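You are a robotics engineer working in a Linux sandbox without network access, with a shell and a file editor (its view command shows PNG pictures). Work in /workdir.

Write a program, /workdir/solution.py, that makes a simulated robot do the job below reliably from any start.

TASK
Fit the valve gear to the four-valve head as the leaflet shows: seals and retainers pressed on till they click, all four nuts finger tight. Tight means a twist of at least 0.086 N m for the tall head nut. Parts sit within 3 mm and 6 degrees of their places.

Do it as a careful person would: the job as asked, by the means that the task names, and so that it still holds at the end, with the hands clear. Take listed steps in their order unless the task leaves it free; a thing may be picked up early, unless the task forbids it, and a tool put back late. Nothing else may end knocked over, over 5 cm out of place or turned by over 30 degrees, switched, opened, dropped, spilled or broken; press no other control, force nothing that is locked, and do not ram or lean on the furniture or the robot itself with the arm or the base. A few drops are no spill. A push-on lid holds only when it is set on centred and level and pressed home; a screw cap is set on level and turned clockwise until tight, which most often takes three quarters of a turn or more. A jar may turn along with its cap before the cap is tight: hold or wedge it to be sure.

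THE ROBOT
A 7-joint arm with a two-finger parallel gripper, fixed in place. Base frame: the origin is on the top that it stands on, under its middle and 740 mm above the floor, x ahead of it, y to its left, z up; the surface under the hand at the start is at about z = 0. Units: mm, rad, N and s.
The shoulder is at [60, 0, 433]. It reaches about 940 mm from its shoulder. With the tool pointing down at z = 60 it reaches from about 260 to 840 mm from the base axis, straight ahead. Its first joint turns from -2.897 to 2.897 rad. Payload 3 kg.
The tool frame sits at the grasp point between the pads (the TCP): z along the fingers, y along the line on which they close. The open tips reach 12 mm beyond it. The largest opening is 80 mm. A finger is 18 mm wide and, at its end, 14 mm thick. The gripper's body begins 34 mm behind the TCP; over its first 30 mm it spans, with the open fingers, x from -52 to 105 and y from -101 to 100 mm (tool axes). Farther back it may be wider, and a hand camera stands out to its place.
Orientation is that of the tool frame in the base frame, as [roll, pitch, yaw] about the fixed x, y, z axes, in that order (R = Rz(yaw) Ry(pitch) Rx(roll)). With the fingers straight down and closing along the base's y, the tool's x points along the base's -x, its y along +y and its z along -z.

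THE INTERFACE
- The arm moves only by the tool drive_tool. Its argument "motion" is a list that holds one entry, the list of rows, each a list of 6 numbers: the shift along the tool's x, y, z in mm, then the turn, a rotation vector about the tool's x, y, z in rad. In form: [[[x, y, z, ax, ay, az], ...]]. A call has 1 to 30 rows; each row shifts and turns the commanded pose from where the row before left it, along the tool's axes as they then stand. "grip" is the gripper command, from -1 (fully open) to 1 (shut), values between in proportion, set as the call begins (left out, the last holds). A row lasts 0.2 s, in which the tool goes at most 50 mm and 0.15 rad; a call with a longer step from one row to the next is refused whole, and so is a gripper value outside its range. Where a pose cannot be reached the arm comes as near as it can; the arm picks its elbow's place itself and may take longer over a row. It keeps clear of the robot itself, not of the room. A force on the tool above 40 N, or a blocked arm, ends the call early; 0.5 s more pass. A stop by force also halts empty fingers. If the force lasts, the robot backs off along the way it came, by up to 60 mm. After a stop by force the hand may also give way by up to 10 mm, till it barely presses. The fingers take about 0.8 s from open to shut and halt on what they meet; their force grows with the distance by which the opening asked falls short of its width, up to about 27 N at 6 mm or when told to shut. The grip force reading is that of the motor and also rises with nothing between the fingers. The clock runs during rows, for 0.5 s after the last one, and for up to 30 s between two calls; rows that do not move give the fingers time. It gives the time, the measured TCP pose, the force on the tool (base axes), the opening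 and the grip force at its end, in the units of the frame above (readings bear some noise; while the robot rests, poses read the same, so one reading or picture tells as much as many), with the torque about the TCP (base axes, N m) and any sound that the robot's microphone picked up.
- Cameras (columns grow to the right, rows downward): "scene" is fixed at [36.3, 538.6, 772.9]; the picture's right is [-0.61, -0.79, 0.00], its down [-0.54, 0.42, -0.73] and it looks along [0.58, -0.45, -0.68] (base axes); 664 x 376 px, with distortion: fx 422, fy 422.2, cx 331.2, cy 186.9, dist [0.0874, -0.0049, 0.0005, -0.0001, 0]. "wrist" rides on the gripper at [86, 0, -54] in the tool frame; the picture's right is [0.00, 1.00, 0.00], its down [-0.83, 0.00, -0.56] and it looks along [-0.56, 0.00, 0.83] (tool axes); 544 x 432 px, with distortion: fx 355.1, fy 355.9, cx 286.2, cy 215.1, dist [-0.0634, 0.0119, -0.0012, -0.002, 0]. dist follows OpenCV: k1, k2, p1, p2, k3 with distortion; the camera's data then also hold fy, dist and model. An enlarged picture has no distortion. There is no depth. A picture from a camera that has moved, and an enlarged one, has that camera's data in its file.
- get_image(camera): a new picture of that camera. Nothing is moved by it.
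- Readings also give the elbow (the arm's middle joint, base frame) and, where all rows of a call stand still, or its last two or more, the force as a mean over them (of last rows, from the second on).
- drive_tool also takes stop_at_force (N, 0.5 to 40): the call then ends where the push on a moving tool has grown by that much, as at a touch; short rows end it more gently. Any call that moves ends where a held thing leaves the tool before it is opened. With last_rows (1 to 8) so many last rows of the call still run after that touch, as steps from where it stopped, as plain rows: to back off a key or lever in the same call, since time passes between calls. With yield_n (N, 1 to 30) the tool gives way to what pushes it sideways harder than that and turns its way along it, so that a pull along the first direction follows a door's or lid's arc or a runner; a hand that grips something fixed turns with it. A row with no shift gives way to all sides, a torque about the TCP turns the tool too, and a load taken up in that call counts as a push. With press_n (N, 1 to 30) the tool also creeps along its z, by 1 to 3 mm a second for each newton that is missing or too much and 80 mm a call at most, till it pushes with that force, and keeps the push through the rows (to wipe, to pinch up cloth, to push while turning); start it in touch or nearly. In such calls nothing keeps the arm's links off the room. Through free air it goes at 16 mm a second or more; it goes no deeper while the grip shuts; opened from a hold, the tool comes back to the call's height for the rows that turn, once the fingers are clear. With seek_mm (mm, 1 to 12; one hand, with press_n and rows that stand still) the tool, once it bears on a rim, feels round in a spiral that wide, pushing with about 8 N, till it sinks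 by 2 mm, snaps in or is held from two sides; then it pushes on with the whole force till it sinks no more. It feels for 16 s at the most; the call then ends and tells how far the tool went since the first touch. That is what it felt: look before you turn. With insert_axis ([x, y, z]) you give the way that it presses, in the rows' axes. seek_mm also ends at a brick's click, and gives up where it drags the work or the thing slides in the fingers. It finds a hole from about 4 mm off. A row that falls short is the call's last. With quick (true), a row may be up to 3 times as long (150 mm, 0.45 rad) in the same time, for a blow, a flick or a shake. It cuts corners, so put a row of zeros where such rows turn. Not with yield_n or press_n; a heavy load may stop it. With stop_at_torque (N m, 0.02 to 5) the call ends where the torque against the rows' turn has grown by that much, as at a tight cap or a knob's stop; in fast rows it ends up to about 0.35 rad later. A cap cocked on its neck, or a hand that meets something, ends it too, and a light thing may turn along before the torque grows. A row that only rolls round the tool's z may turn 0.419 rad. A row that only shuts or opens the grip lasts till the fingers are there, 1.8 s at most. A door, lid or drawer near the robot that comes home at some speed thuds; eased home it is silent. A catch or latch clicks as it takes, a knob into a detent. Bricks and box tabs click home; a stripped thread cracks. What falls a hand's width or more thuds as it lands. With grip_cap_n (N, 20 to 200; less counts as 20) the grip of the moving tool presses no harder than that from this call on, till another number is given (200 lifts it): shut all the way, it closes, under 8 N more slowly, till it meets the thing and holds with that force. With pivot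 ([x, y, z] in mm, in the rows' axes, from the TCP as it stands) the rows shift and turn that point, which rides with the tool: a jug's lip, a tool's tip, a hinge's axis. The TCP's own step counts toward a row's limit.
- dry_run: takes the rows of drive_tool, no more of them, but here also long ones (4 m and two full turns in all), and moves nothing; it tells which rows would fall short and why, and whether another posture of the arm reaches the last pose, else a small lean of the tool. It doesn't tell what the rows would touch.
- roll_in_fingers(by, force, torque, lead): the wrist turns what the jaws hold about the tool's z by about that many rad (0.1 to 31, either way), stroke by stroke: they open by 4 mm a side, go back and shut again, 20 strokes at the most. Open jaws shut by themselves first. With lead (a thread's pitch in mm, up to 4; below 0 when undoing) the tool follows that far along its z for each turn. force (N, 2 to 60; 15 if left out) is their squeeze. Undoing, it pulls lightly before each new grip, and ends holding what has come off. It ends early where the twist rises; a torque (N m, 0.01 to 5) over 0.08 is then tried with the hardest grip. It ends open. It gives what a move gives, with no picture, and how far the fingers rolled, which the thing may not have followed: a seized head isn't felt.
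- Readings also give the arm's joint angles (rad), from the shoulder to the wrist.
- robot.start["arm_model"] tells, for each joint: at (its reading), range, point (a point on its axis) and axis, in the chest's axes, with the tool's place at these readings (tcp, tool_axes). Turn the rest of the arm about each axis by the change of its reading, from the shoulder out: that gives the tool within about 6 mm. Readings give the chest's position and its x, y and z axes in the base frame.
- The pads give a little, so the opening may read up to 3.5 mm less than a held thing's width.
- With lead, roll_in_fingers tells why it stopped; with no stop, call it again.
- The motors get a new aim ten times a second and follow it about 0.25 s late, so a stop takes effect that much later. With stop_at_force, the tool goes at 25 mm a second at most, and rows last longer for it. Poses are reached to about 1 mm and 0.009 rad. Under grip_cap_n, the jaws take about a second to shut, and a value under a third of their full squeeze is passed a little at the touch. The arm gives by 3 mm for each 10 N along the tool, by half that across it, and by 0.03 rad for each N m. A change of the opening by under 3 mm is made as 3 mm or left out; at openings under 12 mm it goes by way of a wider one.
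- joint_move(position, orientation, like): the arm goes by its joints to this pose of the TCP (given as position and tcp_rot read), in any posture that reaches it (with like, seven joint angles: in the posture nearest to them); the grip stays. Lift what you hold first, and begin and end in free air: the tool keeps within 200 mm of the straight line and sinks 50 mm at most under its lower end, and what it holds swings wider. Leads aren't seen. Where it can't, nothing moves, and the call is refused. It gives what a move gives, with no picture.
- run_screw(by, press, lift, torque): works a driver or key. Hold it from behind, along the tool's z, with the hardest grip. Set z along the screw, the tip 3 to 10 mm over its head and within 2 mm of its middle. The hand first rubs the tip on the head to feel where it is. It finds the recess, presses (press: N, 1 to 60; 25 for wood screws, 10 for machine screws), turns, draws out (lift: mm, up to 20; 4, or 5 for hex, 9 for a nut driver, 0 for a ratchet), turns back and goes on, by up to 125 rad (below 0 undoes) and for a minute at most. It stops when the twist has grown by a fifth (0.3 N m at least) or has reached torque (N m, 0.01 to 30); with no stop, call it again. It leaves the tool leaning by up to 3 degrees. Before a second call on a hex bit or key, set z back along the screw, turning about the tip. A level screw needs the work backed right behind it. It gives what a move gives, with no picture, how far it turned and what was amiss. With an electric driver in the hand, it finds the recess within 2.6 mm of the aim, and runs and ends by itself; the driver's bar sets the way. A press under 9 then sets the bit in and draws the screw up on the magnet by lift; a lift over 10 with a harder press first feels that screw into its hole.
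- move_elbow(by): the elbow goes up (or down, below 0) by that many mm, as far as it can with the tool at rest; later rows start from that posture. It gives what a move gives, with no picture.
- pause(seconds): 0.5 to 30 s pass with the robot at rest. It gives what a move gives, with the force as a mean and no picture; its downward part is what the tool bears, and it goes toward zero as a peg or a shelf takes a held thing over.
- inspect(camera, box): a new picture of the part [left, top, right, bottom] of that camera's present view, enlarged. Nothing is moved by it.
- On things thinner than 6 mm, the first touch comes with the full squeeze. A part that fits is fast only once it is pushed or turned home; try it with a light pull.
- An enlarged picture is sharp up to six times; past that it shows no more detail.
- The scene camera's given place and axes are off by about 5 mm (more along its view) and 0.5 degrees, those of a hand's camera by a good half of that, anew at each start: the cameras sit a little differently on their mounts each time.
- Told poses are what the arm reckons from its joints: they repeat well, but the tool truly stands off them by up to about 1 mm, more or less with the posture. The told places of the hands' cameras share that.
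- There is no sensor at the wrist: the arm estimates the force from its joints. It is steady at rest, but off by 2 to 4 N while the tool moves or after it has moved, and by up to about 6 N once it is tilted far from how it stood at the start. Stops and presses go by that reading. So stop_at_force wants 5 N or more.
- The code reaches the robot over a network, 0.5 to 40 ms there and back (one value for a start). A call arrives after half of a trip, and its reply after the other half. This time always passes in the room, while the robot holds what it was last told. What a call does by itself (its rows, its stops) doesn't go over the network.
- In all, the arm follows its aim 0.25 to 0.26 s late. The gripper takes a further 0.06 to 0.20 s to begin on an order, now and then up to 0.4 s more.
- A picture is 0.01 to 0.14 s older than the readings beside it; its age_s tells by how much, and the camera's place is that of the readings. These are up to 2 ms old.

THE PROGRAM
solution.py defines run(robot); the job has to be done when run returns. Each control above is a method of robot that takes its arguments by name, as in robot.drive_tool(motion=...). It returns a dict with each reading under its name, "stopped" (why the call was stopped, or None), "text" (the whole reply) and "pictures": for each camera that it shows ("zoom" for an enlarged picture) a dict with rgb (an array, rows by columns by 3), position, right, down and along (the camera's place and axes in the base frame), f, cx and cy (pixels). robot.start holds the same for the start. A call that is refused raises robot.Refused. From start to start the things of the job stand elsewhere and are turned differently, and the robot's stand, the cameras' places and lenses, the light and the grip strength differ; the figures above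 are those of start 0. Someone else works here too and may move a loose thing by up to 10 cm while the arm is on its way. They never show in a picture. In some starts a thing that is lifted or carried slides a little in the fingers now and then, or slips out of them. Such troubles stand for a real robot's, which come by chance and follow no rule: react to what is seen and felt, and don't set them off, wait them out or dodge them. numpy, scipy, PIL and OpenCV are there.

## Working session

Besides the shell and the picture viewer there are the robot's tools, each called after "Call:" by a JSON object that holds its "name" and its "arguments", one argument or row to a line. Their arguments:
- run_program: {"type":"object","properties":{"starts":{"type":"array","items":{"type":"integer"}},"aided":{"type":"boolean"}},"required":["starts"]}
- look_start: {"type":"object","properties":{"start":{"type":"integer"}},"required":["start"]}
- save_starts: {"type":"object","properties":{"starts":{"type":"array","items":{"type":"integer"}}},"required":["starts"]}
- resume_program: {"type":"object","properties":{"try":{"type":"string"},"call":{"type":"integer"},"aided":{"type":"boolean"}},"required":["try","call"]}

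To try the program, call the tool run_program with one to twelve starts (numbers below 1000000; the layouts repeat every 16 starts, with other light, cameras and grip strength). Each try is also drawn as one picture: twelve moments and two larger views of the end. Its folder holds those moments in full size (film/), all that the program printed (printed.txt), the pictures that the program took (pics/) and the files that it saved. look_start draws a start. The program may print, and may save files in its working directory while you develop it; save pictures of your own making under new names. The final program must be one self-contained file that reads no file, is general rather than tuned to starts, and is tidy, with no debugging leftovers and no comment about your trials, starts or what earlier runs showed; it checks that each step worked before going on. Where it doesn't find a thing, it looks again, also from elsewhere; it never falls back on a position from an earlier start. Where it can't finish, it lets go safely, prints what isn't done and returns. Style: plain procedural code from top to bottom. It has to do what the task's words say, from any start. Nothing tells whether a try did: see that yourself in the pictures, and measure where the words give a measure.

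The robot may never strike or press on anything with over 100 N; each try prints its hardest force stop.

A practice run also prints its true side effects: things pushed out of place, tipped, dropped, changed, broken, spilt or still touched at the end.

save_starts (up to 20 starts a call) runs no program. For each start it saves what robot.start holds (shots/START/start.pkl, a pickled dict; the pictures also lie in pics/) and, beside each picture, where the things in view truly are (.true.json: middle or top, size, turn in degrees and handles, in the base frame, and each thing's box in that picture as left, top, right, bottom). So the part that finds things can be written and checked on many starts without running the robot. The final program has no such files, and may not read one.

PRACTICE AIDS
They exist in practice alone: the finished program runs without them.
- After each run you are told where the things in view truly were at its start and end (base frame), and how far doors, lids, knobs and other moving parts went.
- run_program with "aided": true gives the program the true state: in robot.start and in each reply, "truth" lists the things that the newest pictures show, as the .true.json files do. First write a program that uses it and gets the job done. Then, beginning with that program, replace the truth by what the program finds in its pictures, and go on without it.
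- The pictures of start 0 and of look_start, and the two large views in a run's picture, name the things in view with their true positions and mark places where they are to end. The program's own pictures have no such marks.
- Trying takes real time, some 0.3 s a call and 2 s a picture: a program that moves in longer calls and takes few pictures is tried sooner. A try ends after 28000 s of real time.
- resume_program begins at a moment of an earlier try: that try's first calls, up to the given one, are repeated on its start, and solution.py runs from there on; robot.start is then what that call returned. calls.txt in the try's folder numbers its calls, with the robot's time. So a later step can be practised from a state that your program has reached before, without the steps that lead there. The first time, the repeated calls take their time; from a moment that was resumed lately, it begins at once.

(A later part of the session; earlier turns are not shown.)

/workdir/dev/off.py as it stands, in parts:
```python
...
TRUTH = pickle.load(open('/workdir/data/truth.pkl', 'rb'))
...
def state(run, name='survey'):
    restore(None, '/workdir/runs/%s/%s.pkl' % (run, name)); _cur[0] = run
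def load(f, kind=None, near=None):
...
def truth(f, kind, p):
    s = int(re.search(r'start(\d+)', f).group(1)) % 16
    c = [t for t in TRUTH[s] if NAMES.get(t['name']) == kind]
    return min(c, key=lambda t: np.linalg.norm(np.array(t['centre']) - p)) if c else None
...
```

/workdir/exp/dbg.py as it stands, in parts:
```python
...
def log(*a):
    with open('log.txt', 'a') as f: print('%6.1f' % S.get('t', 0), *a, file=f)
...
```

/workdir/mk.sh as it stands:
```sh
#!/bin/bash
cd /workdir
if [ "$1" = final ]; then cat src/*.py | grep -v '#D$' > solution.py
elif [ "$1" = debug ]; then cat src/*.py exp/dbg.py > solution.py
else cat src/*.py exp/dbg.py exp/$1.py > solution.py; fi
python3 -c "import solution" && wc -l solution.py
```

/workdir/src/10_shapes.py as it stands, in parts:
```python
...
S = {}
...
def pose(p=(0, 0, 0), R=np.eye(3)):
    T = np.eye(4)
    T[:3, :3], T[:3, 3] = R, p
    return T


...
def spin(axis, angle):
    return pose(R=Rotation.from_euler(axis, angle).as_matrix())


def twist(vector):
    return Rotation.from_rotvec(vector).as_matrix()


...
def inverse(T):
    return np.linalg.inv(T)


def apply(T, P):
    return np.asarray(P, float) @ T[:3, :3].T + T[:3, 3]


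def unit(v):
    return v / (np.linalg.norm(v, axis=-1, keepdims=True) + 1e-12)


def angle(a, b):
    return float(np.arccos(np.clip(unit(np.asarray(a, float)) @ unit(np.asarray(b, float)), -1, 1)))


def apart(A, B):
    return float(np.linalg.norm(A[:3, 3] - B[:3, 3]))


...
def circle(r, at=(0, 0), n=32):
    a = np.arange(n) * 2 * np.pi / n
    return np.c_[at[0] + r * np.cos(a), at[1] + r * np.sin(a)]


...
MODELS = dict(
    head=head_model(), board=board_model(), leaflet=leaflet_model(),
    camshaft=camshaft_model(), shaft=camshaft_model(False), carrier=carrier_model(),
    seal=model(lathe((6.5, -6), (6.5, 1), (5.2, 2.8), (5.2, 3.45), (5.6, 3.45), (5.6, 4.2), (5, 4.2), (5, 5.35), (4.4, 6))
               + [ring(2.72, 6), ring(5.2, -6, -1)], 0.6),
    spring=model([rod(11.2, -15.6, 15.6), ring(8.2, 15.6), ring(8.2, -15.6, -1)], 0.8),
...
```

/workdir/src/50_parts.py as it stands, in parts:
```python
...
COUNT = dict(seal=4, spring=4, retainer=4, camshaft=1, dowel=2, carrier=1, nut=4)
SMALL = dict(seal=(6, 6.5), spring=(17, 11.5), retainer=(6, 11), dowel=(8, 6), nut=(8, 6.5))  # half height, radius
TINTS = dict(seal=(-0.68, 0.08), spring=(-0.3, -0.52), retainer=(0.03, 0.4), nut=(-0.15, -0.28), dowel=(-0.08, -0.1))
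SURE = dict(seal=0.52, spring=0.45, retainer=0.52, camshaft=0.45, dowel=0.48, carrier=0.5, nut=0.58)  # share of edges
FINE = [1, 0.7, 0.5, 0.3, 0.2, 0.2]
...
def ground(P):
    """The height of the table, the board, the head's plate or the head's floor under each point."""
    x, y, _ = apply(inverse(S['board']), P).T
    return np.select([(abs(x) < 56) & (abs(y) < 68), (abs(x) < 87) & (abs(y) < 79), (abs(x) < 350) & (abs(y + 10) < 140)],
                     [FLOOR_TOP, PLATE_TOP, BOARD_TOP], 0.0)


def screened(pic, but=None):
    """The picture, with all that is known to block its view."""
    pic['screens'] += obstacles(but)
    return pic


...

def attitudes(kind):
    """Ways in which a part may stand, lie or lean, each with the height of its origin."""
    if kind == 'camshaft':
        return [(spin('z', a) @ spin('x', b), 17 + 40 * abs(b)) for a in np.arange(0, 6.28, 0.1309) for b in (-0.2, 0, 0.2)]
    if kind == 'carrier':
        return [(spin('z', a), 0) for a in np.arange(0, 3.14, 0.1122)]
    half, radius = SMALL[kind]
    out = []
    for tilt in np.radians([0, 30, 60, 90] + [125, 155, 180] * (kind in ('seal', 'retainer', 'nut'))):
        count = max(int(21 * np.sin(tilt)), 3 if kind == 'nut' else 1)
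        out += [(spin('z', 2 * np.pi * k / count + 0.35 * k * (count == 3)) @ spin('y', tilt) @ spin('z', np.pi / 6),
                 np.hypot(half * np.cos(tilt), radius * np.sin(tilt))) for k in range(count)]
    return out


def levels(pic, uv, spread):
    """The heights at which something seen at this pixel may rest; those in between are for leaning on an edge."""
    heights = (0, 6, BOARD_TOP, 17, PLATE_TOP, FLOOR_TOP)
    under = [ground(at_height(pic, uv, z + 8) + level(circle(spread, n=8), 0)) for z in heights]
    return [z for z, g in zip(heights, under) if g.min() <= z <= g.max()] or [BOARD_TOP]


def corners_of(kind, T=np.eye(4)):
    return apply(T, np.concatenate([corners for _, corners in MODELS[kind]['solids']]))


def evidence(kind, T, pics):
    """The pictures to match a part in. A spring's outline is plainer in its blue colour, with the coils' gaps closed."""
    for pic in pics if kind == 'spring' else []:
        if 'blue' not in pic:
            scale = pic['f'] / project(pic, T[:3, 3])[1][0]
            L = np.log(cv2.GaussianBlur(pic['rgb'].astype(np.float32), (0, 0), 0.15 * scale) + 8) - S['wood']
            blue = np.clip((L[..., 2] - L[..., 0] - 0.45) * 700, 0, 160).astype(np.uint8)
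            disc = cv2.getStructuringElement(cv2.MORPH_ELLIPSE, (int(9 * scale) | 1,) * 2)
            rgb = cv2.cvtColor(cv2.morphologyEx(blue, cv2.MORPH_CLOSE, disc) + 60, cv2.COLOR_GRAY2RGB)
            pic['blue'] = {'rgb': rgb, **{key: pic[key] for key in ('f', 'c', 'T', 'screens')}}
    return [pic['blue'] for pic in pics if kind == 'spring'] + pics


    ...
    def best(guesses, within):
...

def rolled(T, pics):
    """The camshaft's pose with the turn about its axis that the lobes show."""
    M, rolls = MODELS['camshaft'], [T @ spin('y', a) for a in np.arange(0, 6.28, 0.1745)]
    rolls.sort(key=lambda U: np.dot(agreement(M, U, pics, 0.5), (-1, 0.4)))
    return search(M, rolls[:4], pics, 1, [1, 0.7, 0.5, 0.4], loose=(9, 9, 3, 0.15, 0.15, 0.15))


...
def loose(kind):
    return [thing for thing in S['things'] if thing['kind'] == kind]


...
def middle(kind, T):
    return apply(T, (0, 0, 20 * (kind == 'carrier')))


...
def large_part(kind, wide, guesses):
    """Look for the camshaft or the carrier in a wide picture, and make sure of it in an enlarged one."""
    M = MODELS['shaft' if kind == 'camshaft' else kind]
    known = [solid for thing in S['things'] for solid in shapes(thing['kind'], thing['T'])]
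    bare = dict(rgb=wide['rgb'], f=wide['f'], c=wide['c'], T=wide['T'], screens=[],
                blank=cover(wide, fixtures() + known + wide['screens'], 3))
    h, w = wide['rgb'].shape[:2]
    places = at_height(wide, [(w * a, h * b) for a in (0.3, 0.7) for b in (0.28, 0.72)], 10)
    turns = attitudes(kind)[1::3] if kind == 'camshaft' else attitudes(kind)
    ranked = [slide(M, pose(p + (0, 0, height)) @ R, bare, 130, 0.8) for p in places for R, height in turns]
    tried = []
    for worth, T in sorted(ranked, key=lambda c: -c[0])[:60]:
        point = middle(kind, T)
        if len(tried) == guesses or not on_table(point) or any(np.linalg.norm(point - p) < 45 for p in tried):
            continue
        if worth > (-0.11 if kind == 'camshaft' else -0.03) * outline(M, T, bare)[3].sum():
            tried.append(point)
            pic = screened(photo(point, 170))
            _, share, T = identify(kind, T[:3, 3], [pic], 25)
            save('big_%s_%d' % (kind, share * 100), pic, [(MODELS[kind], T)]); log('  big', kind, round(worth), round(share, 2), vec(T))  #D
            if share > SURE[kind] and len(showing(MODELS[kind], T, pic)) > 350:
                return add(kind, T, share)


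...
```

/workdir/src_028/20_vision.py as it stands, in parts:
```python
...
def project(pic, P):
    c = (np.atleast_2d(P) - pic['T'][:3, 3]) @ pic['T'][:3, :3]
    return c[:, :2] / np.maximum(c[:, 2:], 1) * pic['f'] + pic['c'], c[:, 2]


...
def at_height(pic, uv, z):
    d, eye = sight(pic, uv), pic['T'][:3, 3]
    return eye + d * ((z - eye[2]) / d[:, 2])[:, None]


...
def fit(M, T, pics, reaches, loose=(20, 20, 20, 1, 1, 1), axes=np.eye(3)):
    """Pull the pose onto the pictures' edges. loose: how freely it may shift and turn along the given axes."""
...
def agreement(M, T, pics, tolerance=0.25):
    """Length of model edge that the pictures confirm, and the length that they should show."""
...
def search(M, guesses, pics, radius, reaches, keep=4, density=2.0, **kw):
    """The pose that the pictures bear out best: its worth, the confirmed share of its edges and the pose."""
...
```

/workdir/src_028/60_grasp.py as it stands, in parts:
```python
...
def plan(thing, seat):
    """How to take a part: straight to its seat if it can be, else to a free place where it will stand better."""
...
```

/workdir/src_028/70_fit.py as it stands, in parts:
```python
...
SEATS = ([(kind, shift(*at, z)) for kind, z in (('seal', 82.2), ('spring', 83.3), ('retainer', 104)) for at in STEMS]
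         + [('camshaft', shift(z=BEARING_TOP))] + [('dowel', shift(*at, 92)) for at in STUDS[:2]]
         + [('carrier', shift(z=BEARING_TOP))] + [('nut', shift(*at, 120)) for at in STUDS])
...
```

View /tmp/m.png

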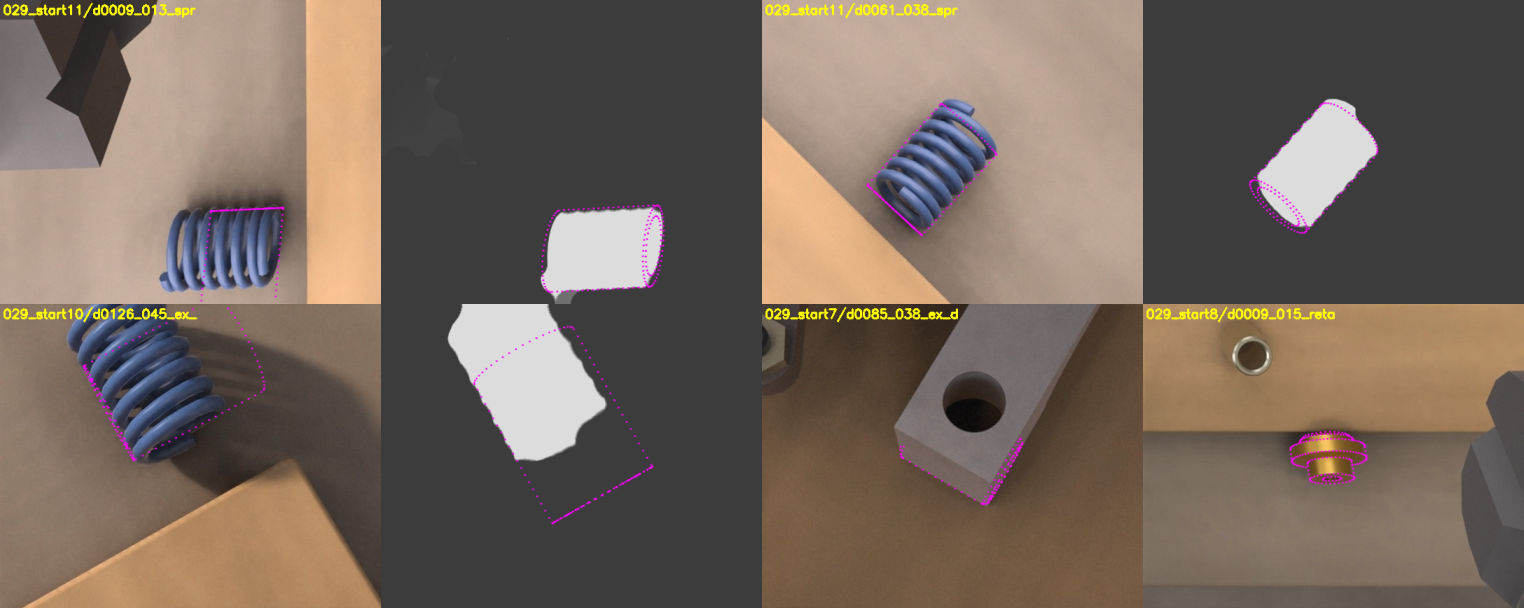

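```bash
cd /workdir && python3 - <<'EOF'
p='src/50_parts.py'; s=open(p).read()
a=s.index('def evidence('); b=s.index('def rolled(')
s=s[:a]+'''def blue(pic, point):
    """Where the picture has the springs' colour, with the gaps between the coils closed."""
    if 'blue' not in pic:
        scale = pic['f'] / project(pic, point)[1][0]
        L = np.log(cv2.GaussianBlur(pic['rgb'].astype(np.float32), (0, 0), 0.15 * scale) + 8) - S['wood']
        mask = np.clip((L[..., 2] - L[..., 0] - 0.45) * 700, 0, 160).astype(np.uint8)
        disc = cv2.getStructuringElement(cv2.MORPH_ELLIPSE, (int(9 * scale) | 1,) * 2)
        rgb = cv2.cvtColor(cv2.morphologyEx(mask, cv2.MORPH_CLOSE, disc) + 60, cv2.COLOR_GRAY2RGB)
        pic['blue'] = {'rgb': rgb, **{key: pic[key] for key in ('f', 'c', 'T', 'screens')}}
    return pic['blue']


def rested(kind, T, pics):
    """The pose squared up with the ground, if the part stands or lies flat on it."""
    half, radius = SMALL[kind]
    axis = T[:3, 2]
    flat = abs(axis[2]) < 0.7
    aim = unit(axis * (1, 1, 0)) if flat else np.array([0, 0, np.sign(axis[2])])
    height = ground(T[:3, 3]) + (radius if flat else half)
    if angle(axis, aim) > (0.35 if kind == 'spring' else 0.25) or abs(height - T[2, 3]) > 3.5:
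        return T
    p = at_height(pics[-1], project(pics[-1], T[:3, 3])[0], height)[0]
    return refined(kind, pose(p, twist(unit(np.cross(axis, aim)) * angle(axis, aim)) @ T[:3, :3]), pics)


def refined(kind, T, pics):
    """The pose shifted and turned over the ground to where it fits the pictures best."""
    freedom = (2, 2, 0.02, 1e-4, 1e-4, 0.1)
    if kind == 'spring' and abs(T[2, 2]) < 0.95:
        return fit(MODELS['coil'], T, [blue(pic, T[:3, 3]) for pic in pics], [1.5, 1, 1], freedom)
    return fit(MODELS[kind], T, pics, FINE, freedom)


def support(kind, T, pics):
    """The share of a part's edges that the pictures confirm at this pose; none if something else takes up its place."""
    if any((planes[:, :3] @ middle(kind, T) - planes[:, 3]).max() < 2 for planes, _ in pics[0]['screens']):
        return 0.0
    if kind == 'spring':
        found, total = agreement(MODELS['coil'], T, [blue(pic, T[:3, 3]) for pic in pics], 1.0)
    else:
        found, total = agreement(MODELS[kind], T, pics, 0.2 if kind in SMALL else 0.4)
    return found / max(total, (70 if kind in SMALL else 300) * len(pics))


def settled(kind, guesses, pics, radius):
    """The best pose near one of the guesses, with its worth: more if it rests on the ground in an ordinary way."""
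    depth = 3 if len(pics) > 1 else 0.3
    if kind == 'spring':
        masks = [blue(pic, guesses[0][:3, 3]) for pic in pics]
        worth, _, T = search(MODELS['coil'], guesses, masks, radius, [3, 2, 1.5, 1, 1], 8, 1.2, loose=(3, 3, depth, 0.1, 0.1, 0.15))
    elif kind in SMALL:
        worth, _, T = search(MODELS[kind], guesses, pics, radius, [1.5] + FINE, 8, 3, loose=(3, 3, depth, 0.15, 0.15, 0.15))
    else:
        worth, _, T = search(MODELS['shaft' if kind == 'camshaft' else kind], guesses, pics, radius,
                             [3, 2, 1.5, 1, 0.7, 0.5, 0.4], 6, 1, loose=(9, 9, 3, 0.15, 0.15, 0.15))
    if kind in SMALL:
        T = rested(kind, T, pics)
        worth -= 6 * (0.01 < abs(T[2, 2]) < 0.9999)
    corners = corners_of(kind, T)
    return worth - 2 * np.clip(abs((corners[:, 2] - ground(corners)).min()) - 1.5, 0, 8), T


def identify(kind, point, pics, radius):
    """The pose of a part of this kind near the point: its worth, the confirmed share of its edges and the pose."""
    uv = project(pics[0], point)[0]
    found = [settled(kind, [pose(at_height(pics[0], uv, z + height)[0]) @ R for R, height in attitudes(kind)], pics, radius)
             for z in levels(pics[0], uv, 14 if kind in SMALL else 25)]
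    worth, T = max(found, key=lambda c: c[0])
    if kind in SMALL and 0.3 < support(kind, T, pics) < 0.72:
        nearby = [T @ pose(R=twist((*w, 0))) for r in (0.15, 0.3) for w in circle(r, n=8)]
        worth, T = max((worth, T), settled(kind, nearby, pics, 4), key=lambda c: c[0])
    if kind == 'camshaft':
        T = rolled(T, pics)[2]
    return worth, support(kind, T, pics), T


'''+s[b:]
s=s.replace("spring=0.45,","spring=0.55,")
open(p,'w').write(s)
EOF
./mk.sh debug; python3 dev/t_all.py 'runs/029*/d*_spring_*.pkl' > /tmp/a.txt & python3 dev/t_all.py 'runs/028*/d*ex_spring_*.pkl' > /tmp/b.txt; wait; cat /tmp/a.txt /tmp/b.txt
```

```text
1613 solution.py
real start10/d0126_045_ex_spring_62.pk 23 0.81 [ 0.83 -0.59  2.02] 62 90 1.4
real start11/d0088_043_ex_spring_85.pk 42 0.53 [ 1.02 -3.77  0.  ] 0 0 0.9
real start12/d0007_016_spring_66.pkl 18 0.78 [ 4.08 -3.23 -3.9 ] 61 0 0.4
real start15/d0008_012_spring_46.pkl 47 0.92 [0.09 1.18 2.08] 58 90 0.4
('spring', False) 49 [[18.16, 46.18, 53.42], [0.64, 0.8, 0.91], [0.13, 0.29, 0.89]]
('spring', True) 45 [[22.74, 45.3, 47.29], [0.53, 0.88, 0.94], [0.06, 0.27, 0.68]]
NONE start0/d0542_085_ex_spring_77.pkl 46 0.96 [-41.94 -59.36  12.  ] 0 0 0.5
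NONE start1/d0449_083_ex_spring_81.pkl 46 0.92 [26.39 -8.78 -0.  ] 0 0 0.5
('spring', True) 9 [[46.65, 46.9, 47.5], [0.95, 0.95, 0.97], [0.21, 0.25, 0.76]]
```

```bash
cd /workdir && python3 - <<'EOF'
p='src/50_parts.py'; s=open(p).read()
a=s.index('def attitudes('); b=s.index('def levels(')
s=s[:a]+'''def attitudes(kind):
    """Groups of ways in which a part may rest (standing, lying, leaning), each way with the height of its origin."""
    if kind == 'camshaft':
        return [[(spin('z', a) @ spin('x', b), 17 + 40 * abs(b)) for a in np.arange(0, 6.28, 0.1309) for b in (0, -0.2, 0.2)]]
    if kind == 'carrier':
        return [[(spin('z', a), 0) for a in np.arange(0, 3.14, 0.1122)]]
    (half, radius), ended = SMALL[kind], kind in ('seal', 'retainer', 'nut')
    groups = []
    for tilts in ([0] + [180] * ended, [90], [30, 60] + [125, 155] * ended):
        groups.append([])
        for tilt in np.radians(tilts):
            count = max(int(21 * np.sin(tilt)), 3 if kind == 'nut' else 1)
            groups[-1] += [(spin('z', 2 * np.pi * k / count + 0.35 * k * (count == 3)) @ spin('y', tilt) @ spin('z', np.pi / 6),
                            np.hypot(half * np.cos(tilt), radius * np.sin(tilt))) for k in range(count)]
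    return groups


'''+s[b:]
s=s.replace('''    if kind == 'spring' and abs(T[2, 2]) < 0.95:
        return fit(MODELS['coil'], T, [blue(pic, T[:3, 3]) for pic in pics], [1.5, 1, 1], freedom)
    return fit(MODELS[kind], T, pics, FINE, freedom)
''','''    if kind == 'spring' and abs(T[2, 2]) < 0.95:
        return fit(MODELS['coil'], T, [blue(pic, T[:3, 3]) for pic in pics], [1.5, 1, 1], freedom)
    return search(MODELS[kind], [T], pics, 4 if kind == 'spring' else 0.5, FINE, 1, 3, loose=freedom)[2]
''')
s=s.replace("[3, 2, 1.5, 1, 1], 8, 1.2,","[3, 2, 1.5, 1, 1], 4, 1.2,").replace("[1.5] + FINE, 8, 3,","[1.5] + FINE, 4, 3,")
s=s.replace('''    if kind in SMALL:
        T = rested(kind, T, pics)
        worth -= 6 * (0.01 < abs(T[2, 2]) < 0.9999)
    corners = corners_of(kind, T)
''','''    T = rested(kind, T, pics) if kind in SMALL else T
    corners = corners_of(kind, T)
    if kind in SMALL and 0.01 < abs(T[2, 2]) < 0.9999 and not (kind == 'retainer' and -0.75 < T[2, 2] < -0.5):
        worth -= 8 if np.ptp(ground(1.2 * corners - 0.2 * T[:3, 3])) else 20
''')
s=s.replace('''    found = [settled(kind, [pose(at_height(pics[0], uv, z + height)[0]) @ R for R, height in attitudes(kind)], pics, radius)
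             for z in levels(pics[0], uv, 14 if kind in SMALL else 25)]
''','''    found = [settled(kind, [pose(at_height(pics[0], uv, z + height)[0]) @ R for R, height in group], pics, radius)
             for z in levels(pics[0], uv, 14 if kind in SMALL else 25) for group in attitudes(kind)]
''')
s=s.replace("turns = attitudes(kind)[1::3] if kind == 'camshaft' else attitudes(kind)","turns = attitudes(kind)[0][::3 if kind == 'camshaft' else 1]")
open(p,'w').write(s)
EOF
./mk.sh debug; (python3 dev/t_all.py 'runs/029*/d*_spring_*.pkl'; python3 dev/t_all.py 'runs/029*/d*_seal_*.pkl'; python3 dev/t_all.py 'runs/029*/d*_retainer_*.pkl') > /tmp/a.txt & (python3 dev/t_all.py 'runs/029*/d*_dowel_*.pkl';  python3 dev/t_all.py 'runs/029*/d*_nut_*.pkl') > /tmp/b.txt; wait; cat /tmp/a.txt /tmp/b.txt
```

```text
1615 solution.py
real start9/d0008_008_spring_59.pkl 43 0.92 [-0.54  6.51 11.97] 7 0 1.1
('spring', False) 49 [[26.71, 45.27, 53.42], [0.63, 0.76, 0.9], [0.11, 0.3, 0.96]]
('spring', True) 45 [[34.0, 45.3, 47.29], [0.73, 0.88, 0.94], [0.06, 0.27, 0.66]]
('seal', False) 48 [[38.08, 76.33, 84.17], [0.64, 0.77, 0.8], [0.03, 0.35, 1.02]]
('seal', True) 48 [[64.18, 87.01, 95.51], [0.78, 0.83, 0.87], [0.11, 0.27, 0.65]]
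NONE start14/d0035_018_retainer_40.pkl 7 0.6 [-314.38 -128.46   58.64] 58 0 2.9
NONE start5/d0034_021_retainer_41.pkl 25 0.57 [ -59.37 -176.02   59.65] 81 0 3.9
real start8/d0009_015_retainer_38.pkl 11 0.56 [ 3.62 -4.29 10.96] 56 54 2.8
('retainer', False) 49 [[10.81, 55.38, 76.02], [0.56, 0.72, 0.8], [0.2, 0.44, 1.08]]
('retainer', True) 47 [[51.62, 62.14, 74.57], [0.69, 0.73, 0.82], [0.12, 0.24, 0.56]]
real start11/d0009_016_dowel_51.pkl 25 0.5 [ 0.94 -1.4  -0.  ] 0 0 0.9
real start12/d0052_033_dowel_73.pkl 42 0.5 [ 0.03 -0.21 -0.  ] 0 0 1.0
NONE start13/d0009_017_dowel_55.pkl 14 0.54 [142.62 234.97  -2.  ] 90 0 0.8
NONE start15/d0008_014_dowel_47.pkl 16 0.52 [-63.84 -44.06  -2.  ] 90 0 0.8
NONE start15/d0008_020_dowel_52.pkl 18 0.43 [-43.89 -27.82  -2.  ] 90 0 0.8
real start15/d0037_025_dowel_74.pkl 46 0.52 [ 1.28 -0.11 -0.  ] 0 0 2.2
NONE start4/d0008_019_dowel_51.pkl 15 0.47 [-94.73 -28.87  -2.  ] 90 0 1.0
NONE start4/d0008_026_dowel_48.pkl 7 0.46 [-120.18  -44.06   -2.  ] 90 0 1.0
real start5/d0115_045_ex_dowel_72.pkl 39 0.5 [ 0.09  0.58 -0.  ] 0 0 1.0
NONE start6/d0008_027_dowel_38.pkl 10 0.47 [-103.25  -30.3    -2.  ] 90 0 0.9
NONE start7/d0006_020_dowel_49.pkl 13 0.5 [-174.62   67.66   10.  ] 90 0 0.9
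NONE start7/d0006_022_dowel_53.pkl 13 0.46 [-174.67   15.27   10.  ] 90 0 0.9
NONE start7/d0006_024_dowel_40.pkl 6 0.46 [-198.9    52.54   10.  ] 90 0 0.9
NONE start7/d0006_026_dowel_57.pkl 21 0.58 [-174.7     2.46   10.  ] 90 0 0.9
NONE start7/d0006_028_dowel_45.pkl 1 0.47 [-13.54  87.68  10.  ] 85 0 2.1
real start8/d0009_021_dowel_55.pkl 18 0.53 [ 0.98 -0.61 -0.  ] 0 0 0.9
NONE start8/d0009_022_dowel_38.pkl -11 0.49 [-176.57 -197.38   -1.43] 55 0 0.9
NONE start9/d0008_020_dowel_50.pkl 4 0.44 [ 104.7  -150.14   12.  ] 90 90 1.0
NONE start9/d0008_021_dowel_48.pkl 18 0.54 [-200.53  103.99    0.  ] 90 90 2.2
('dowel', False) 22 [[18.44, 27.13, 38.89], [0.5, 0.52, 0.66], [0.06, 0.56, 1.05]]
('dowel', True) 20 [[23.21, 25.9, 48.85], [0.5, 0.7, 0.8], [0.1, 0.3, 0.7]]
real start10/d0006_020_nut_90.pkl 72 0.0 [ 0. -0. -0.] 90 90 1.1
real start10/d0082_033_ex_nut_80.pkl 52 0.0 [-0.   -0.01  0.  ] 90 90 1.1
real start10/d0084_034_ex_nut_80.pkl 47 0.0 [ 0.  0. -0.] 90 90 1.1
real start11/d0009_017_nut_40.pkl -14 0.17 [ 3.48 -5.47 -0.41] 90 90 0.9
real start11/d0009_018_nut_45.pkl 5 0.37 [-1.25  1.46 -0.41] 90 90 1.1
real start11/d0009_022_nut_47.pkl 11 0.36 [ 0.  0. -0.] 90 90 1.1
real start15/d0008_016_nut_37.pkl -4 0.22 [-0.04 -0.02 -0.  ] 90 90 0.9
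real start15/d0008_021_nut_78.pkl 55 0.0 [ 0. -0. -0.] 90 90 2.5
real start15/d0114_042_ex_nut_91.pkl 64 0.0 [ 0.  0. -0.] 90 90 2.9
real start15/d0118_043_ex_nut_91.pkl 73 0.0 [ 0.  0. -0.] 90 90 2.9
real start4/d0008_011_nut_80.pkl 64 0.79 [ 0. -0. -0.] 0 90 2.6
real start4/d0140_051_ex_nut_79.pkl 51 0.77 [-0. -0. -0.] 0 90 3.1
real start5/d0007_017_nut_55.pkl -9 0.0 [-6.57 -0.02 -0.01] 75 90 2.5
real start7/d0006_015_nut_79.pkl 61 0.78 [ 0. -0. -0.] 0 90 2.6
real start7/d0006_016_nut_68.pkl 39 0.65 [-0.  0.  0.] 90 90 1.2
real start7/d0060_033_ex_nut_73.pkl 39 0.69 [ 0.01 -0.    0.  ] 0 90 2.3
real start8/d0009_018_nut_40.pkl 0 0.26 [-0.3  -0.01 -0.  ] 90 90 0.8
real start8/d0009_019_nut_29.pkl -14 0.2 [ 0.04 -0.    0.  ] 90 90 0.8
real start8/d0009_026_nut_25.pkl 7 0.35 [-1.46  1.24 -1.25] 90 90 1.1
real start8/d0009_027_nut_43.pkl 5 0.35 [ 0.  0. -0.] 90 90 1.2
('nut', False) 57 [[-13.84, 4.95, 55.75], [0.0, 0.25, 0.78], [0.0, 0.0, 0.0]]
('nut', True) 48 [[39.33, 51.56, 61.01], [0.0, 0.72, 0.86], [0.0, 0.0, 0.0]]
```

```bash
cd /workdir && cat > dev/t_in.py <<'EOF'
from off import *
for f in ['runs/029_start10/d0006_020_nut_90.pkl','runs/029_start10/d0082_033_ex_nut_80.pkl','runs/029_start15/d0008_021_nut_78.pkl','runs/029_start15/d0114_042_ex_nut_91.pkl']:
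    pic, poses = load(f); p = poses[0][:3,3]
    print(f, p, [(t['kind'], t['T'][:3,3]) for t in S['things'] if np.linalg.norm(t['T'][:3,3]-p) < 40])
    screened(pic)
    for planes, c in pic['screens']:
        d = (planes[:, :3] @ p - planes[:, 3]).max()
        if d < 2: print('   ', d, c.min(0), c.max(0))
EOF
python3 dev/t_in.py
```

```text
runs/029_start10/d0006_020_nut_90.pkl [673.71 145.23  18.5 ] [('nut', array([673.76, 145.33,  18.5 ]))]
    -6.407917890048651 [665.4  137.51  11.98] [680.58 153.22  25.02]
runs/029_start10/d0082_033_ex_nut_80.pkl [673.45 145.11  18.5 ] [('nut', array([673.76, 145.33,  18.5 ])), ('nut', array([673.71, 145.23,  18.5 ]))]
    -6.296947356694318 [665.4  137.51  11.98] [680.58 153.22  25.02]
    -6.383957176569481 [665.35 137.42  11.99] [680.53 153.12  25.01]
runs/029_start15/d0008_021_nut_78.pkl [423.49 405.18  18.5 ] [('nut', array([423.48, 405.17,  18.5 ]))]
    -6.430064173000119 [412.63 394.24  12.  ] [433.36 414.89  25.  ]
runs/029_start15/d0114_042_ex_nut_91.pkl [423.19 405.38  18.5 ] [('nut', array([423.48, 405.17,  18.5 ])), ('nut', array([423.49, 405.18,  18.5 ]))]
    -6.183845522921551 [412.63 394.24  12.  ] [433.36 414.89  25.  ]
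    -6.181225242855653 [412.64 394.25  12.  ] [433.38 414.9   25.  ]
```

```bash
cd /workdir; awk '/===== camshaft/{f=1} f' runs/028_start1/log.txt | grep -v "stroke\|miss \[.*\] *$" | cut -c1-200 | sed 's/STOP stopped in row/STOP/; s/the force on the tool changed by as much as was asked.*//' | head -105
```

```text
 747.0 ===== camshaft [ 0.  0. 89.]
 751.2   examine camshaft 179 0.68 [268.39 468.94  20.96] [-0.26  0.08 -0.1 ] 99
 751.2   plan 4.81 width 26.8 tool z [ 0.34 -0.69 -0.64] G [  0.  -45.6  23.7] set -32
 758.5   hover 0.72 [-0.53  1.09  0.57] 97
 772.0   gap 26.4 of 26.8
 773.3   place [-209.98   40.42   28.3    21.19   -8.74  133.78]
 781.6     ! p [627.3 228.3  49.3] F [-1.4  0.  -2.7] gap 26.4 STOP 4: 
 788.9     swing False [-0.34  0.77  0.74  1.99 -1.39  0.44 -2.  ] [ 0.51  0.57 -0.1   2.12 -0.24  0.05 -2.74]
 791.8   examine camshaft 164 0.65 [651.89 268.54  27.12] [ 1.56 -1.13 -2.44] 11
 791.8   plan 0.08 width 26.8 tool z [ 0.12 -0.15 -0.98] G [ -0.  -45.6  23.7] direct
 798.6   hover 0.7 [ 0.4  -0.17  0.37] 11
 811.0   gap 26.4 of 26.8
 812.4   inhand 0.71 [ 1.03  0.2  -0.  ] [-0.38  0.57 -0.05]
 821.6   head 0.79 [-0.43 -0.63 -0.12]
 821.6   inhand 0.77 [ 0.03  0.02 -0.01] [-0.06 -0.02 -0.16]
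 828.1   seen 0.82 [-0.69  0.92 -0.18  0.1  -1.3   0.06]
 828.1 cpu 160
 828.1 ===== dowel [23. 44. 92.]
 833.7   examine dowel 62 0.9 [ 79.44 361.14   8.  ] [-0.69  0.21  0.  ] 0
 833.7   plan 0.4 width 12 tool z [ 0. -0. -1.] G [ 0. -0. 15.] direct
 839.0   hover 0.81 [ 0.13  0.15 -0.03] 0
 847.7   gap 11.0 of 12
 849.0   inhand 0.77 [-0.37  0.15 -0.21] [ 0.03  0.12 -0.  ]
 855.3   head 0.75 [0.42 1.47 0.3 ]
 855.3   inhand 0.92 [-0.02  0.02  0.03] [-0.11  0.18 -0.  ]
 867.8     ! p [415.4 266.2 113.2] F [-0.2 -0.2  2.6] gap 9.7 STOP 5: 
 871.7 cpu 163
 871.7 ===== dowel [-23. -44.  92.]
 876.1   examine dowel 55 0.84 [114.67 431.92  20.  ] [ 1.88 -1.39  0.45] 0
 876.1   plan 0.0 width 12 tool z [ 0.  0. -1.] G [ 0.  0. 15.] direct
 879.9   hover 0.91 [ 0.4 -1.1 -0. ] 0
 884.4   gap 10.8 of 12
 885.8   inhand 0.85 [0.07 0.15 0.05] [ 0.17 -0.04  0.01]
 891.2   head 0.8 [-0.23 -0.09 -0.  ]
 891.2   inhand 0.94 [ 0.   -0.    0.01] [ 0.21 -0.03 -0.  ]
 902.0     ! p [466.  354.3 114.5] F [ 1.5 -1.   0.5] gap 9.5 STOP 5: 
 905.7 cpu 167
 905.7 ===== carrier [ 0.  0. 89.]
 909.2   examine carrier 404 0.83 [175.58 260.63  11.74] [-0.37  0.66 -0.11] 0
 909.2   plan 4.35 width 17.1 tool z [ 0.   -0.34 -0.94] G [-11.63  -0.    40.95] set 20
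 913.4   hover 0.79 [-0.33 -0.11 -0.27] 0
 915.5     ! p [174.9 264.3  55.8] F [-0.5 -0.7  1.6] gap 25.3 STOP 4: 
 918.5   gap 17.8 of 17.1
 919.8   place [210.33 -79.85  11.35  -0.     0.   149.97]
 930.2   examine carrier 382 0.83 [231.96 390.54  11.63] [ 0.4  -0.41 -1.15] 0
 930.2   plan 0.0 width 17.1 tool z [-0. -0. -1.] G [ 0.   0.  42.5] direct
 934.2   hover 0.7 [-0.18  0.13  0.7 ] 0
 938.8   gap 17.8 of 17.1
 940.1   inhand 0.67 [-0.39  0.27  0.4 ] [-0.21 -0.65 -0.09]
 944.5   head 0.77 [-0.45 -0.43 -0.15]
 944.5   inhand 0.69 [-0.01  0.06  0.03] [-0.09  0.01 -0.06]
 946.9     ! p [441.  309.9 133.7] F [-1.7  1.4 -2.5] gap 17.8 STOP 13: 
 957.2     ! p [441.2 310.4 143. ] F [0.2 0.  0. ] gap 7.7 STOP 4: 
 960.1 cpu 174
 960.1 ===== nut [ 23.  44. 120.]
 962.6   examine nut 59 0.94 [455.02 425.13  18.5 ] [-0.51  1.56 -0.  ] 90
 962.6   plan 8.94 width 16.0 tool z [ 0.4  -0.5  -0.77] G [-2. -0.  9.] set 0
 965.7   hover 0.94 [-0.27 -0.04 -0.  ] 90
 970.5   gap 15.6 of 16.0
 971.8   place [270.89 -33.73  19.5   15.77  90.14 -31.24]
 977.6     ! p [168.7 343.   29.3] F [-0.6 -0.2  0.7] gap 15.6 STOP 4: 
 984.7   examine nut 62 0.87 [168.68 342.11  18.5 ] [-0.95 -2.57 -1.49] 90
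 984.7   plan 5.21 width 14.5 tool z [ 0.66 -0.38 -0.64] G [-4. -0.  9.] set -32
 989.6   hover 0.92 [-0.41  0.56 -0.  ] 90
 994.3   gap 14.3 of 14.5
 995.6   place [211.03 -93.87  20.4   -1.13   8.53  75.04]
1017.9   examine nut 69 0.9 [231.81 405.44  20.  ] [ 1.83  1.11 -1.55] 0
1017.9   plan 0.0 width 13 tool z [ 0. -0. -1.] G [-0. -0. 10.] direct
1021.4   hover 0.91 [-0.51 -0.15 -0.  ] 0
1027.2   gap 12.5 of 13
1028.5   inhand 0.91 [ 0.42  0.16 -0.08] [ 0.06 -0.03  0.12]
1032.9   head 0.69 [-0.14 -0.16  0.01]
1032.9   inhand 0.86 [ 0.09  0.   -0.08] [ 0.   -0.06  0.16]
1035.3     ! p [418.1 267.2 139.8] F [-0.2  3.3 -1.3] gap 12.5 STOP 2: the force on the tool passed its limit at 40 N (the readings are from after the stop); the c 
1067.8   seen 0.88 [-0.33  0.64  5.52  0.    0.02 16.84]
1100.4   seen 0.86 [ 0.54  0.15  3.96  0.01  0.04 16.45]
1130.6   seen 0.84 [ 0.76  0.06  1.7  -0.02  0.01 16.85]
1139.1   seen 0.87 [ 1.01 -0.19  1.24 -0.01  0.05 16.8 ]
1191.9   seen 0.88 [ 0.63  0.38 -0.2   0.    0.04 -7.88]
1195.4 cpu 198
1195.4 ===== nut [-23. -44. 120.]
1198.5   examine nut 71 0.94 [388.86 441.13  18.5 ] [-0.74  0.65 -0.  ] 90
1198.5   plan 8.51 width 16.0 tool z [ 0.05 -0.42 -0.91] G [0. 0. 9.] set 0
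1201.9   hover 0.9 [ 0.11 -0.28 -0.  ] 90
1206.6   gap 15.6 of 16.0
1207.9   place [151.14 -93.88  19.5   90.95  16.14 -38.98]
1221.7   examine nut 51 0.79 [286.78 405.2   18.5 ] [-3.21  0.95 -1.46] 90
1221.7   plan 4.94 width 14.5 tool z [-0.19 -0.74 -0.64] G [-2. -0.  9.] set -32
1225.8   hover 0.89 [ 0.3  -0.01 -0.  ] 90
1235.9   gap 14.3 of 14.5
1237.2   place [271.02 -33.64  20.4   -3.57   8.51 104.54]
1260.5   examine nut 67 0.89 [169.87 344.94  20.  ] [ 0.21  1.39 -1.4 ] 0
1260.5   plan 0.1 width 13 tool z [ 0. -0. -1.] G [-0. -0. 10.] direct
1266.8   hover 0.88 [ 0.52 -0.53 -0.01] 0
1272.4   gap 12.5 of 13
1273.8   inhand 0.92 [-0.1   0.14  0.01] [ 0.34 -0.29  0.17]
1279.2   head 0.79 [0.52 0.44 0.05]
1279.2   inhand 0.92 [-0.01 -0.01  0.01] [ 0.3  -0.26  0.15]
1281.5     ! p [463.1 353.5 138.3] F [-1.8 -0.6  1.3] gap 12.5 STOP 2: 
1311.7   seen 0.94 [ 0.46 -0.19  5.84 -0.04  0.02 17.26]
1346.8   seen 0.89 [ 0.18  0.01  3.56 -0.03  0.03 17.84]
1376.5   seen 0.93 [ 0.3  -0.03  1.94 -0.02  0.03 17.32]
1388.9   seen 0.92 [-0.14 -0.08  1.83 -0.04  0.03 18.13]
1447.1   seen 0.92 [ 0.1  -0.09  0.07 -0.04  0.03 12.65]
1450.1 cpu 219
```

```bash
cd /workdir && cat > dev/t_plan.py <<'EOF'
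from off import *
import time
starts = [int(a) for a in sys.argv[1:]]
for s in starts:
    run = '028_start%d' % s if s < 4 else '029_start%d' % s
    state(run, 'survey' if s < 4 else 'examined')
    things = []
    for t in S['things']:
        if t.get('ok', True) and t['kind'] != 'spring' and not any(apart(t['T'], o['T']) < 8 for o in things):
            tr = truth(run, t['kind'], middle(t['kind'], t['T']))
            if t['kind'] == 'nut' or tr is None or np.linalg.norm(middle(t['kind'], t['T'])[:2] - tr['centre'][:2]) < 9 or t['share'] > 0.7: things.append(t)
    for tr in TRUTH[s]:
        if tr['name'] == 'valve spring':
            R = spin('z', np.radians(tr['yaw'])) @ spin('y', np.pi / 2 * (45 < tr['tilt'] < 135))
            c = np.array(tr['centre']); c[2] = ground(c) + (11.5 if 45 < tr['tilt'] < 135 else 17)
            things.append(dict(kind='spring', T=pose(c) @ R, share=1, tries=0))
    S['things'] = things; out = []; t0 = time.process_time()
    for kind in COUNT:
        seat = [T for k, T in SEATS if k == kind][0]
        for t in loose(kind):
            w = plan(t, seat)
            if w['price'] > 4: out.append('%s%s %.1f' % (kind[:3], '' if t['T'][2,2] > 0.98 else '/', w['price']))
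            if w['price'] > 13: print('   hard', s, kind, round(w['price'],1), apply(inverse(S['board']), t['T'][:3,3]), inverse(S['board'])[:3,:3] @ t['T'][:3,2], t['T'][:3,3])
        S['things'] = [t for t in S['things'] if t['kind'] != kind]
        S['fitted'] += [(k, T) for k, T in SEATS if k == kind]
    print(s, len(things), ', '.join(out), '| cpu', round(time.process_time() - t0))
EOF
python3 dev/t_plan.py 0 1 2 3 4 5 6 7 > /tmp/a.txt & python3 dev/t_plan.py 8 9 10 11 12 13 14 15 > /tmp/b.txt; wait; cat /tmp/a.txt /tmp/b.txt
```

```text
   hard 0 nut inf [338.02 -70.35  18.5 ] [ 0.65 -0.76 -0.  ] [201.21  80.9   18.5 ]
0 20 sea 4.9, sea 4.5, sea 4.5, spr 4.4, dow 4.7, car 4.7, nut/ inf, nut/ 8.6, nut/ 5.2, nut/ 5.1 | cpu 10
1 20 sea 4.6, sea 4.9, sea 5.2, ret 4.7, ret 5.6, cam/ 4.9, car 4.3, nut/ 5.2, nut/ 8.5, nut/ 9.7, nut/ 5.0 | cpu 8
   hard 2 seal inf [  55.56 -163.93    6.5 ] [ 0.8 -0.6  0. ] [484.66 374.24   6.5 ]
   hard 2 spring inf [-270.77 -161.4    17.  ] [0. 0. 1.] [811. 372.  17.]
   hard 2 retainer inf [-184.56  137.75   10.  ] [-0.12  0.89  0.44] [725.05  72.77  10.  ]
   hard 2 retainer inf [41.82 62.37 33.15] [-0.26 -0.96  0.  ] [498.61 147.95  33.15]
2 20 sea/ inf, sea 4.8, spr 4.6, spr inf, ret/ inf, ret/ inf, nut/ 5.4, nut/ 8.4, nut/ 5.0, nut/ 5.2 | cpu 8
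   hard 3 seal inf [-163.67  143.24    6.5 ] [-0.68  0.73  0.  ] [603.83 116.56   6.5 ]
   hard 3 dowel inf [269.61 146.18   8.  ] [0. 0. 1.] [170.55 113.67   8.  ]
3 20 sea/ inf, sea 4.5, ret 4.5, dow inf, car 4.9, nut/ 8.4, nut/ 5.0, nut/ 5.2, nut/ 8.5 | cpu 7
4 19 sea 4.9, ret/ 8.6, cam/ 7.2, car 4.8, nut/ 5.2, nut 4.4, nut/ 5.3, nut/ 8.4 | cpu 7
5 19 sea 4.5, sea 5.9, spr/ 8.3, spr/ 8.5, ret 4.7, ret 4.7, car 4.7, nut/ 8.4, nut/ 5.5, nut/ 8.7, nut/ 4.9 | cpu 7
6 20 car 4.9, nut/ 5.7, nut/ 8.8, nut/ 5.0, nut/ 9.0 | cpu 6
   hard 7 retainer inf [-323.14 -168.39    6.  ] [0. 0. 1.] [ 378.85 -763.36    6.  ]
   hard 7 nut inf [ -3.8  103.59  18.5 ] [ 0.74 -0.67  0.  ] [ 106.87 -444.02   18.5 ]
   hard 7 nut inf [  29.08 -167.28    6.5 ] [ 0.61  0.79 -0.  ] [ 377.74 -411.13    6.5 ]
7 19 sea 4.8, sea 4.6, spr/ 8.3, ret inf, dow/ 8.6, car 4.8, nut 5.0, nut/ 8.9, nut/ inf, nut/ inf | cpu 7
   hard 8 retainer inf [-290.17 -164.07    6.  ] [-0. -0.  1.] [780.76 423.96   6.  ]
   hard 8 nut inf [ -7.57 103.07  18.5 ] [-0.79 -0.61  0.  ] [498.09 156.89  18.5 ]
8 19 sea 4.5, spr/ 8.3, ret inf, ret 4.9, car 4.8, nut/ 8.4, nut/ 8.6, nut/ inf, nut/ 5.0 | cpu 7
9 20 sea 4.6, sea 4.8, spr/ 5.5, ret/ 8.6, dow/ 5.1, car 4.8, nut/ 5.2, nut/ 8.4, nut/ 9.2, nut/ 5.0 | cpu 10
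   hard 10 spring inf [-381.05  111.92   11.5 ] [0. 1. 0.] [196.  -13.   11.5]
10 19 sea 5.2, spr 4.7, spr/ inf, ret 5.0, cam/ 5.7, nut/ 8.4, nut/ 10.4, nut/ 6.5 | cpu 8
   hard 11 retainer inf [-336.11 -168.82    6.  ] [0. 0. 1.] [ 817.99 -352.4     6.  ]
   hard 11 camshaft inf [163.51  97.66  33.93] [-0.03  0.19  0.98] [ 276.11 -188.07   33.93]
   hard 11 nut inf [370.13 -40.02   6.5 ] [-0.46 -0.89  0.  ] [227.13  55.34   6.5 ]
11 20 spr/ 8.3, ret inf, ret 4.6, ret 5.3, cam inf, car 4.7, nut/ 8.8, nut/ 8.5, nut/ 9.8, nut/ inf | cpu 7
   hard 12 nut inf [132.01  53.47  18.5 ] [ 0.14  0.99 -0.  ] [ 328.69 -106.17   18.5 ]
12 20 spr/ 5.9, ret 4.9, ret 4.7, dow 4.6, car 5.0, nut/ inf, nut/ 5.2, nut/ 5.4, nut/ 9.6 | cpu 8
13 19 ret/ 8.6, ret 7.5, ret 4.7, nut/ 8.5, nut/ 5.1, nut/ 5.7, nut/ 9.1 | cpu 6
14 20 sea 5.2, sea/ 8.8, car 5.9, nut/ 8.6, nut/ 8.8, nut/ 6.6, nut/ 8.5 | cpu 5
   hard 15 seal inf [-347.96  -64.23   18.  ] [-0.  0.  1.] [838.06 324.14  18.  ]
   hard 15 spring inf [ -7.99 169.04  11.5 ] [-1. -0.  0.] [498.   91.   11.5]
   hard 15 spring inf [-58.99 157.02  11.5 ] [1.   0.02 0.  ] [549.  103.   11.5]
   hard 15 retainer inf [-269.76 -167.91    6.01] [-0.  0.  1.] [759.9  427.85   6.01]
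15 19 sea 5.0, sea inf, spr/ inf, spr/ inf, ret inf, car 4.8, nut/ 8.4, nut/ 8.4, nut/ 8.5 | cpu 6
```

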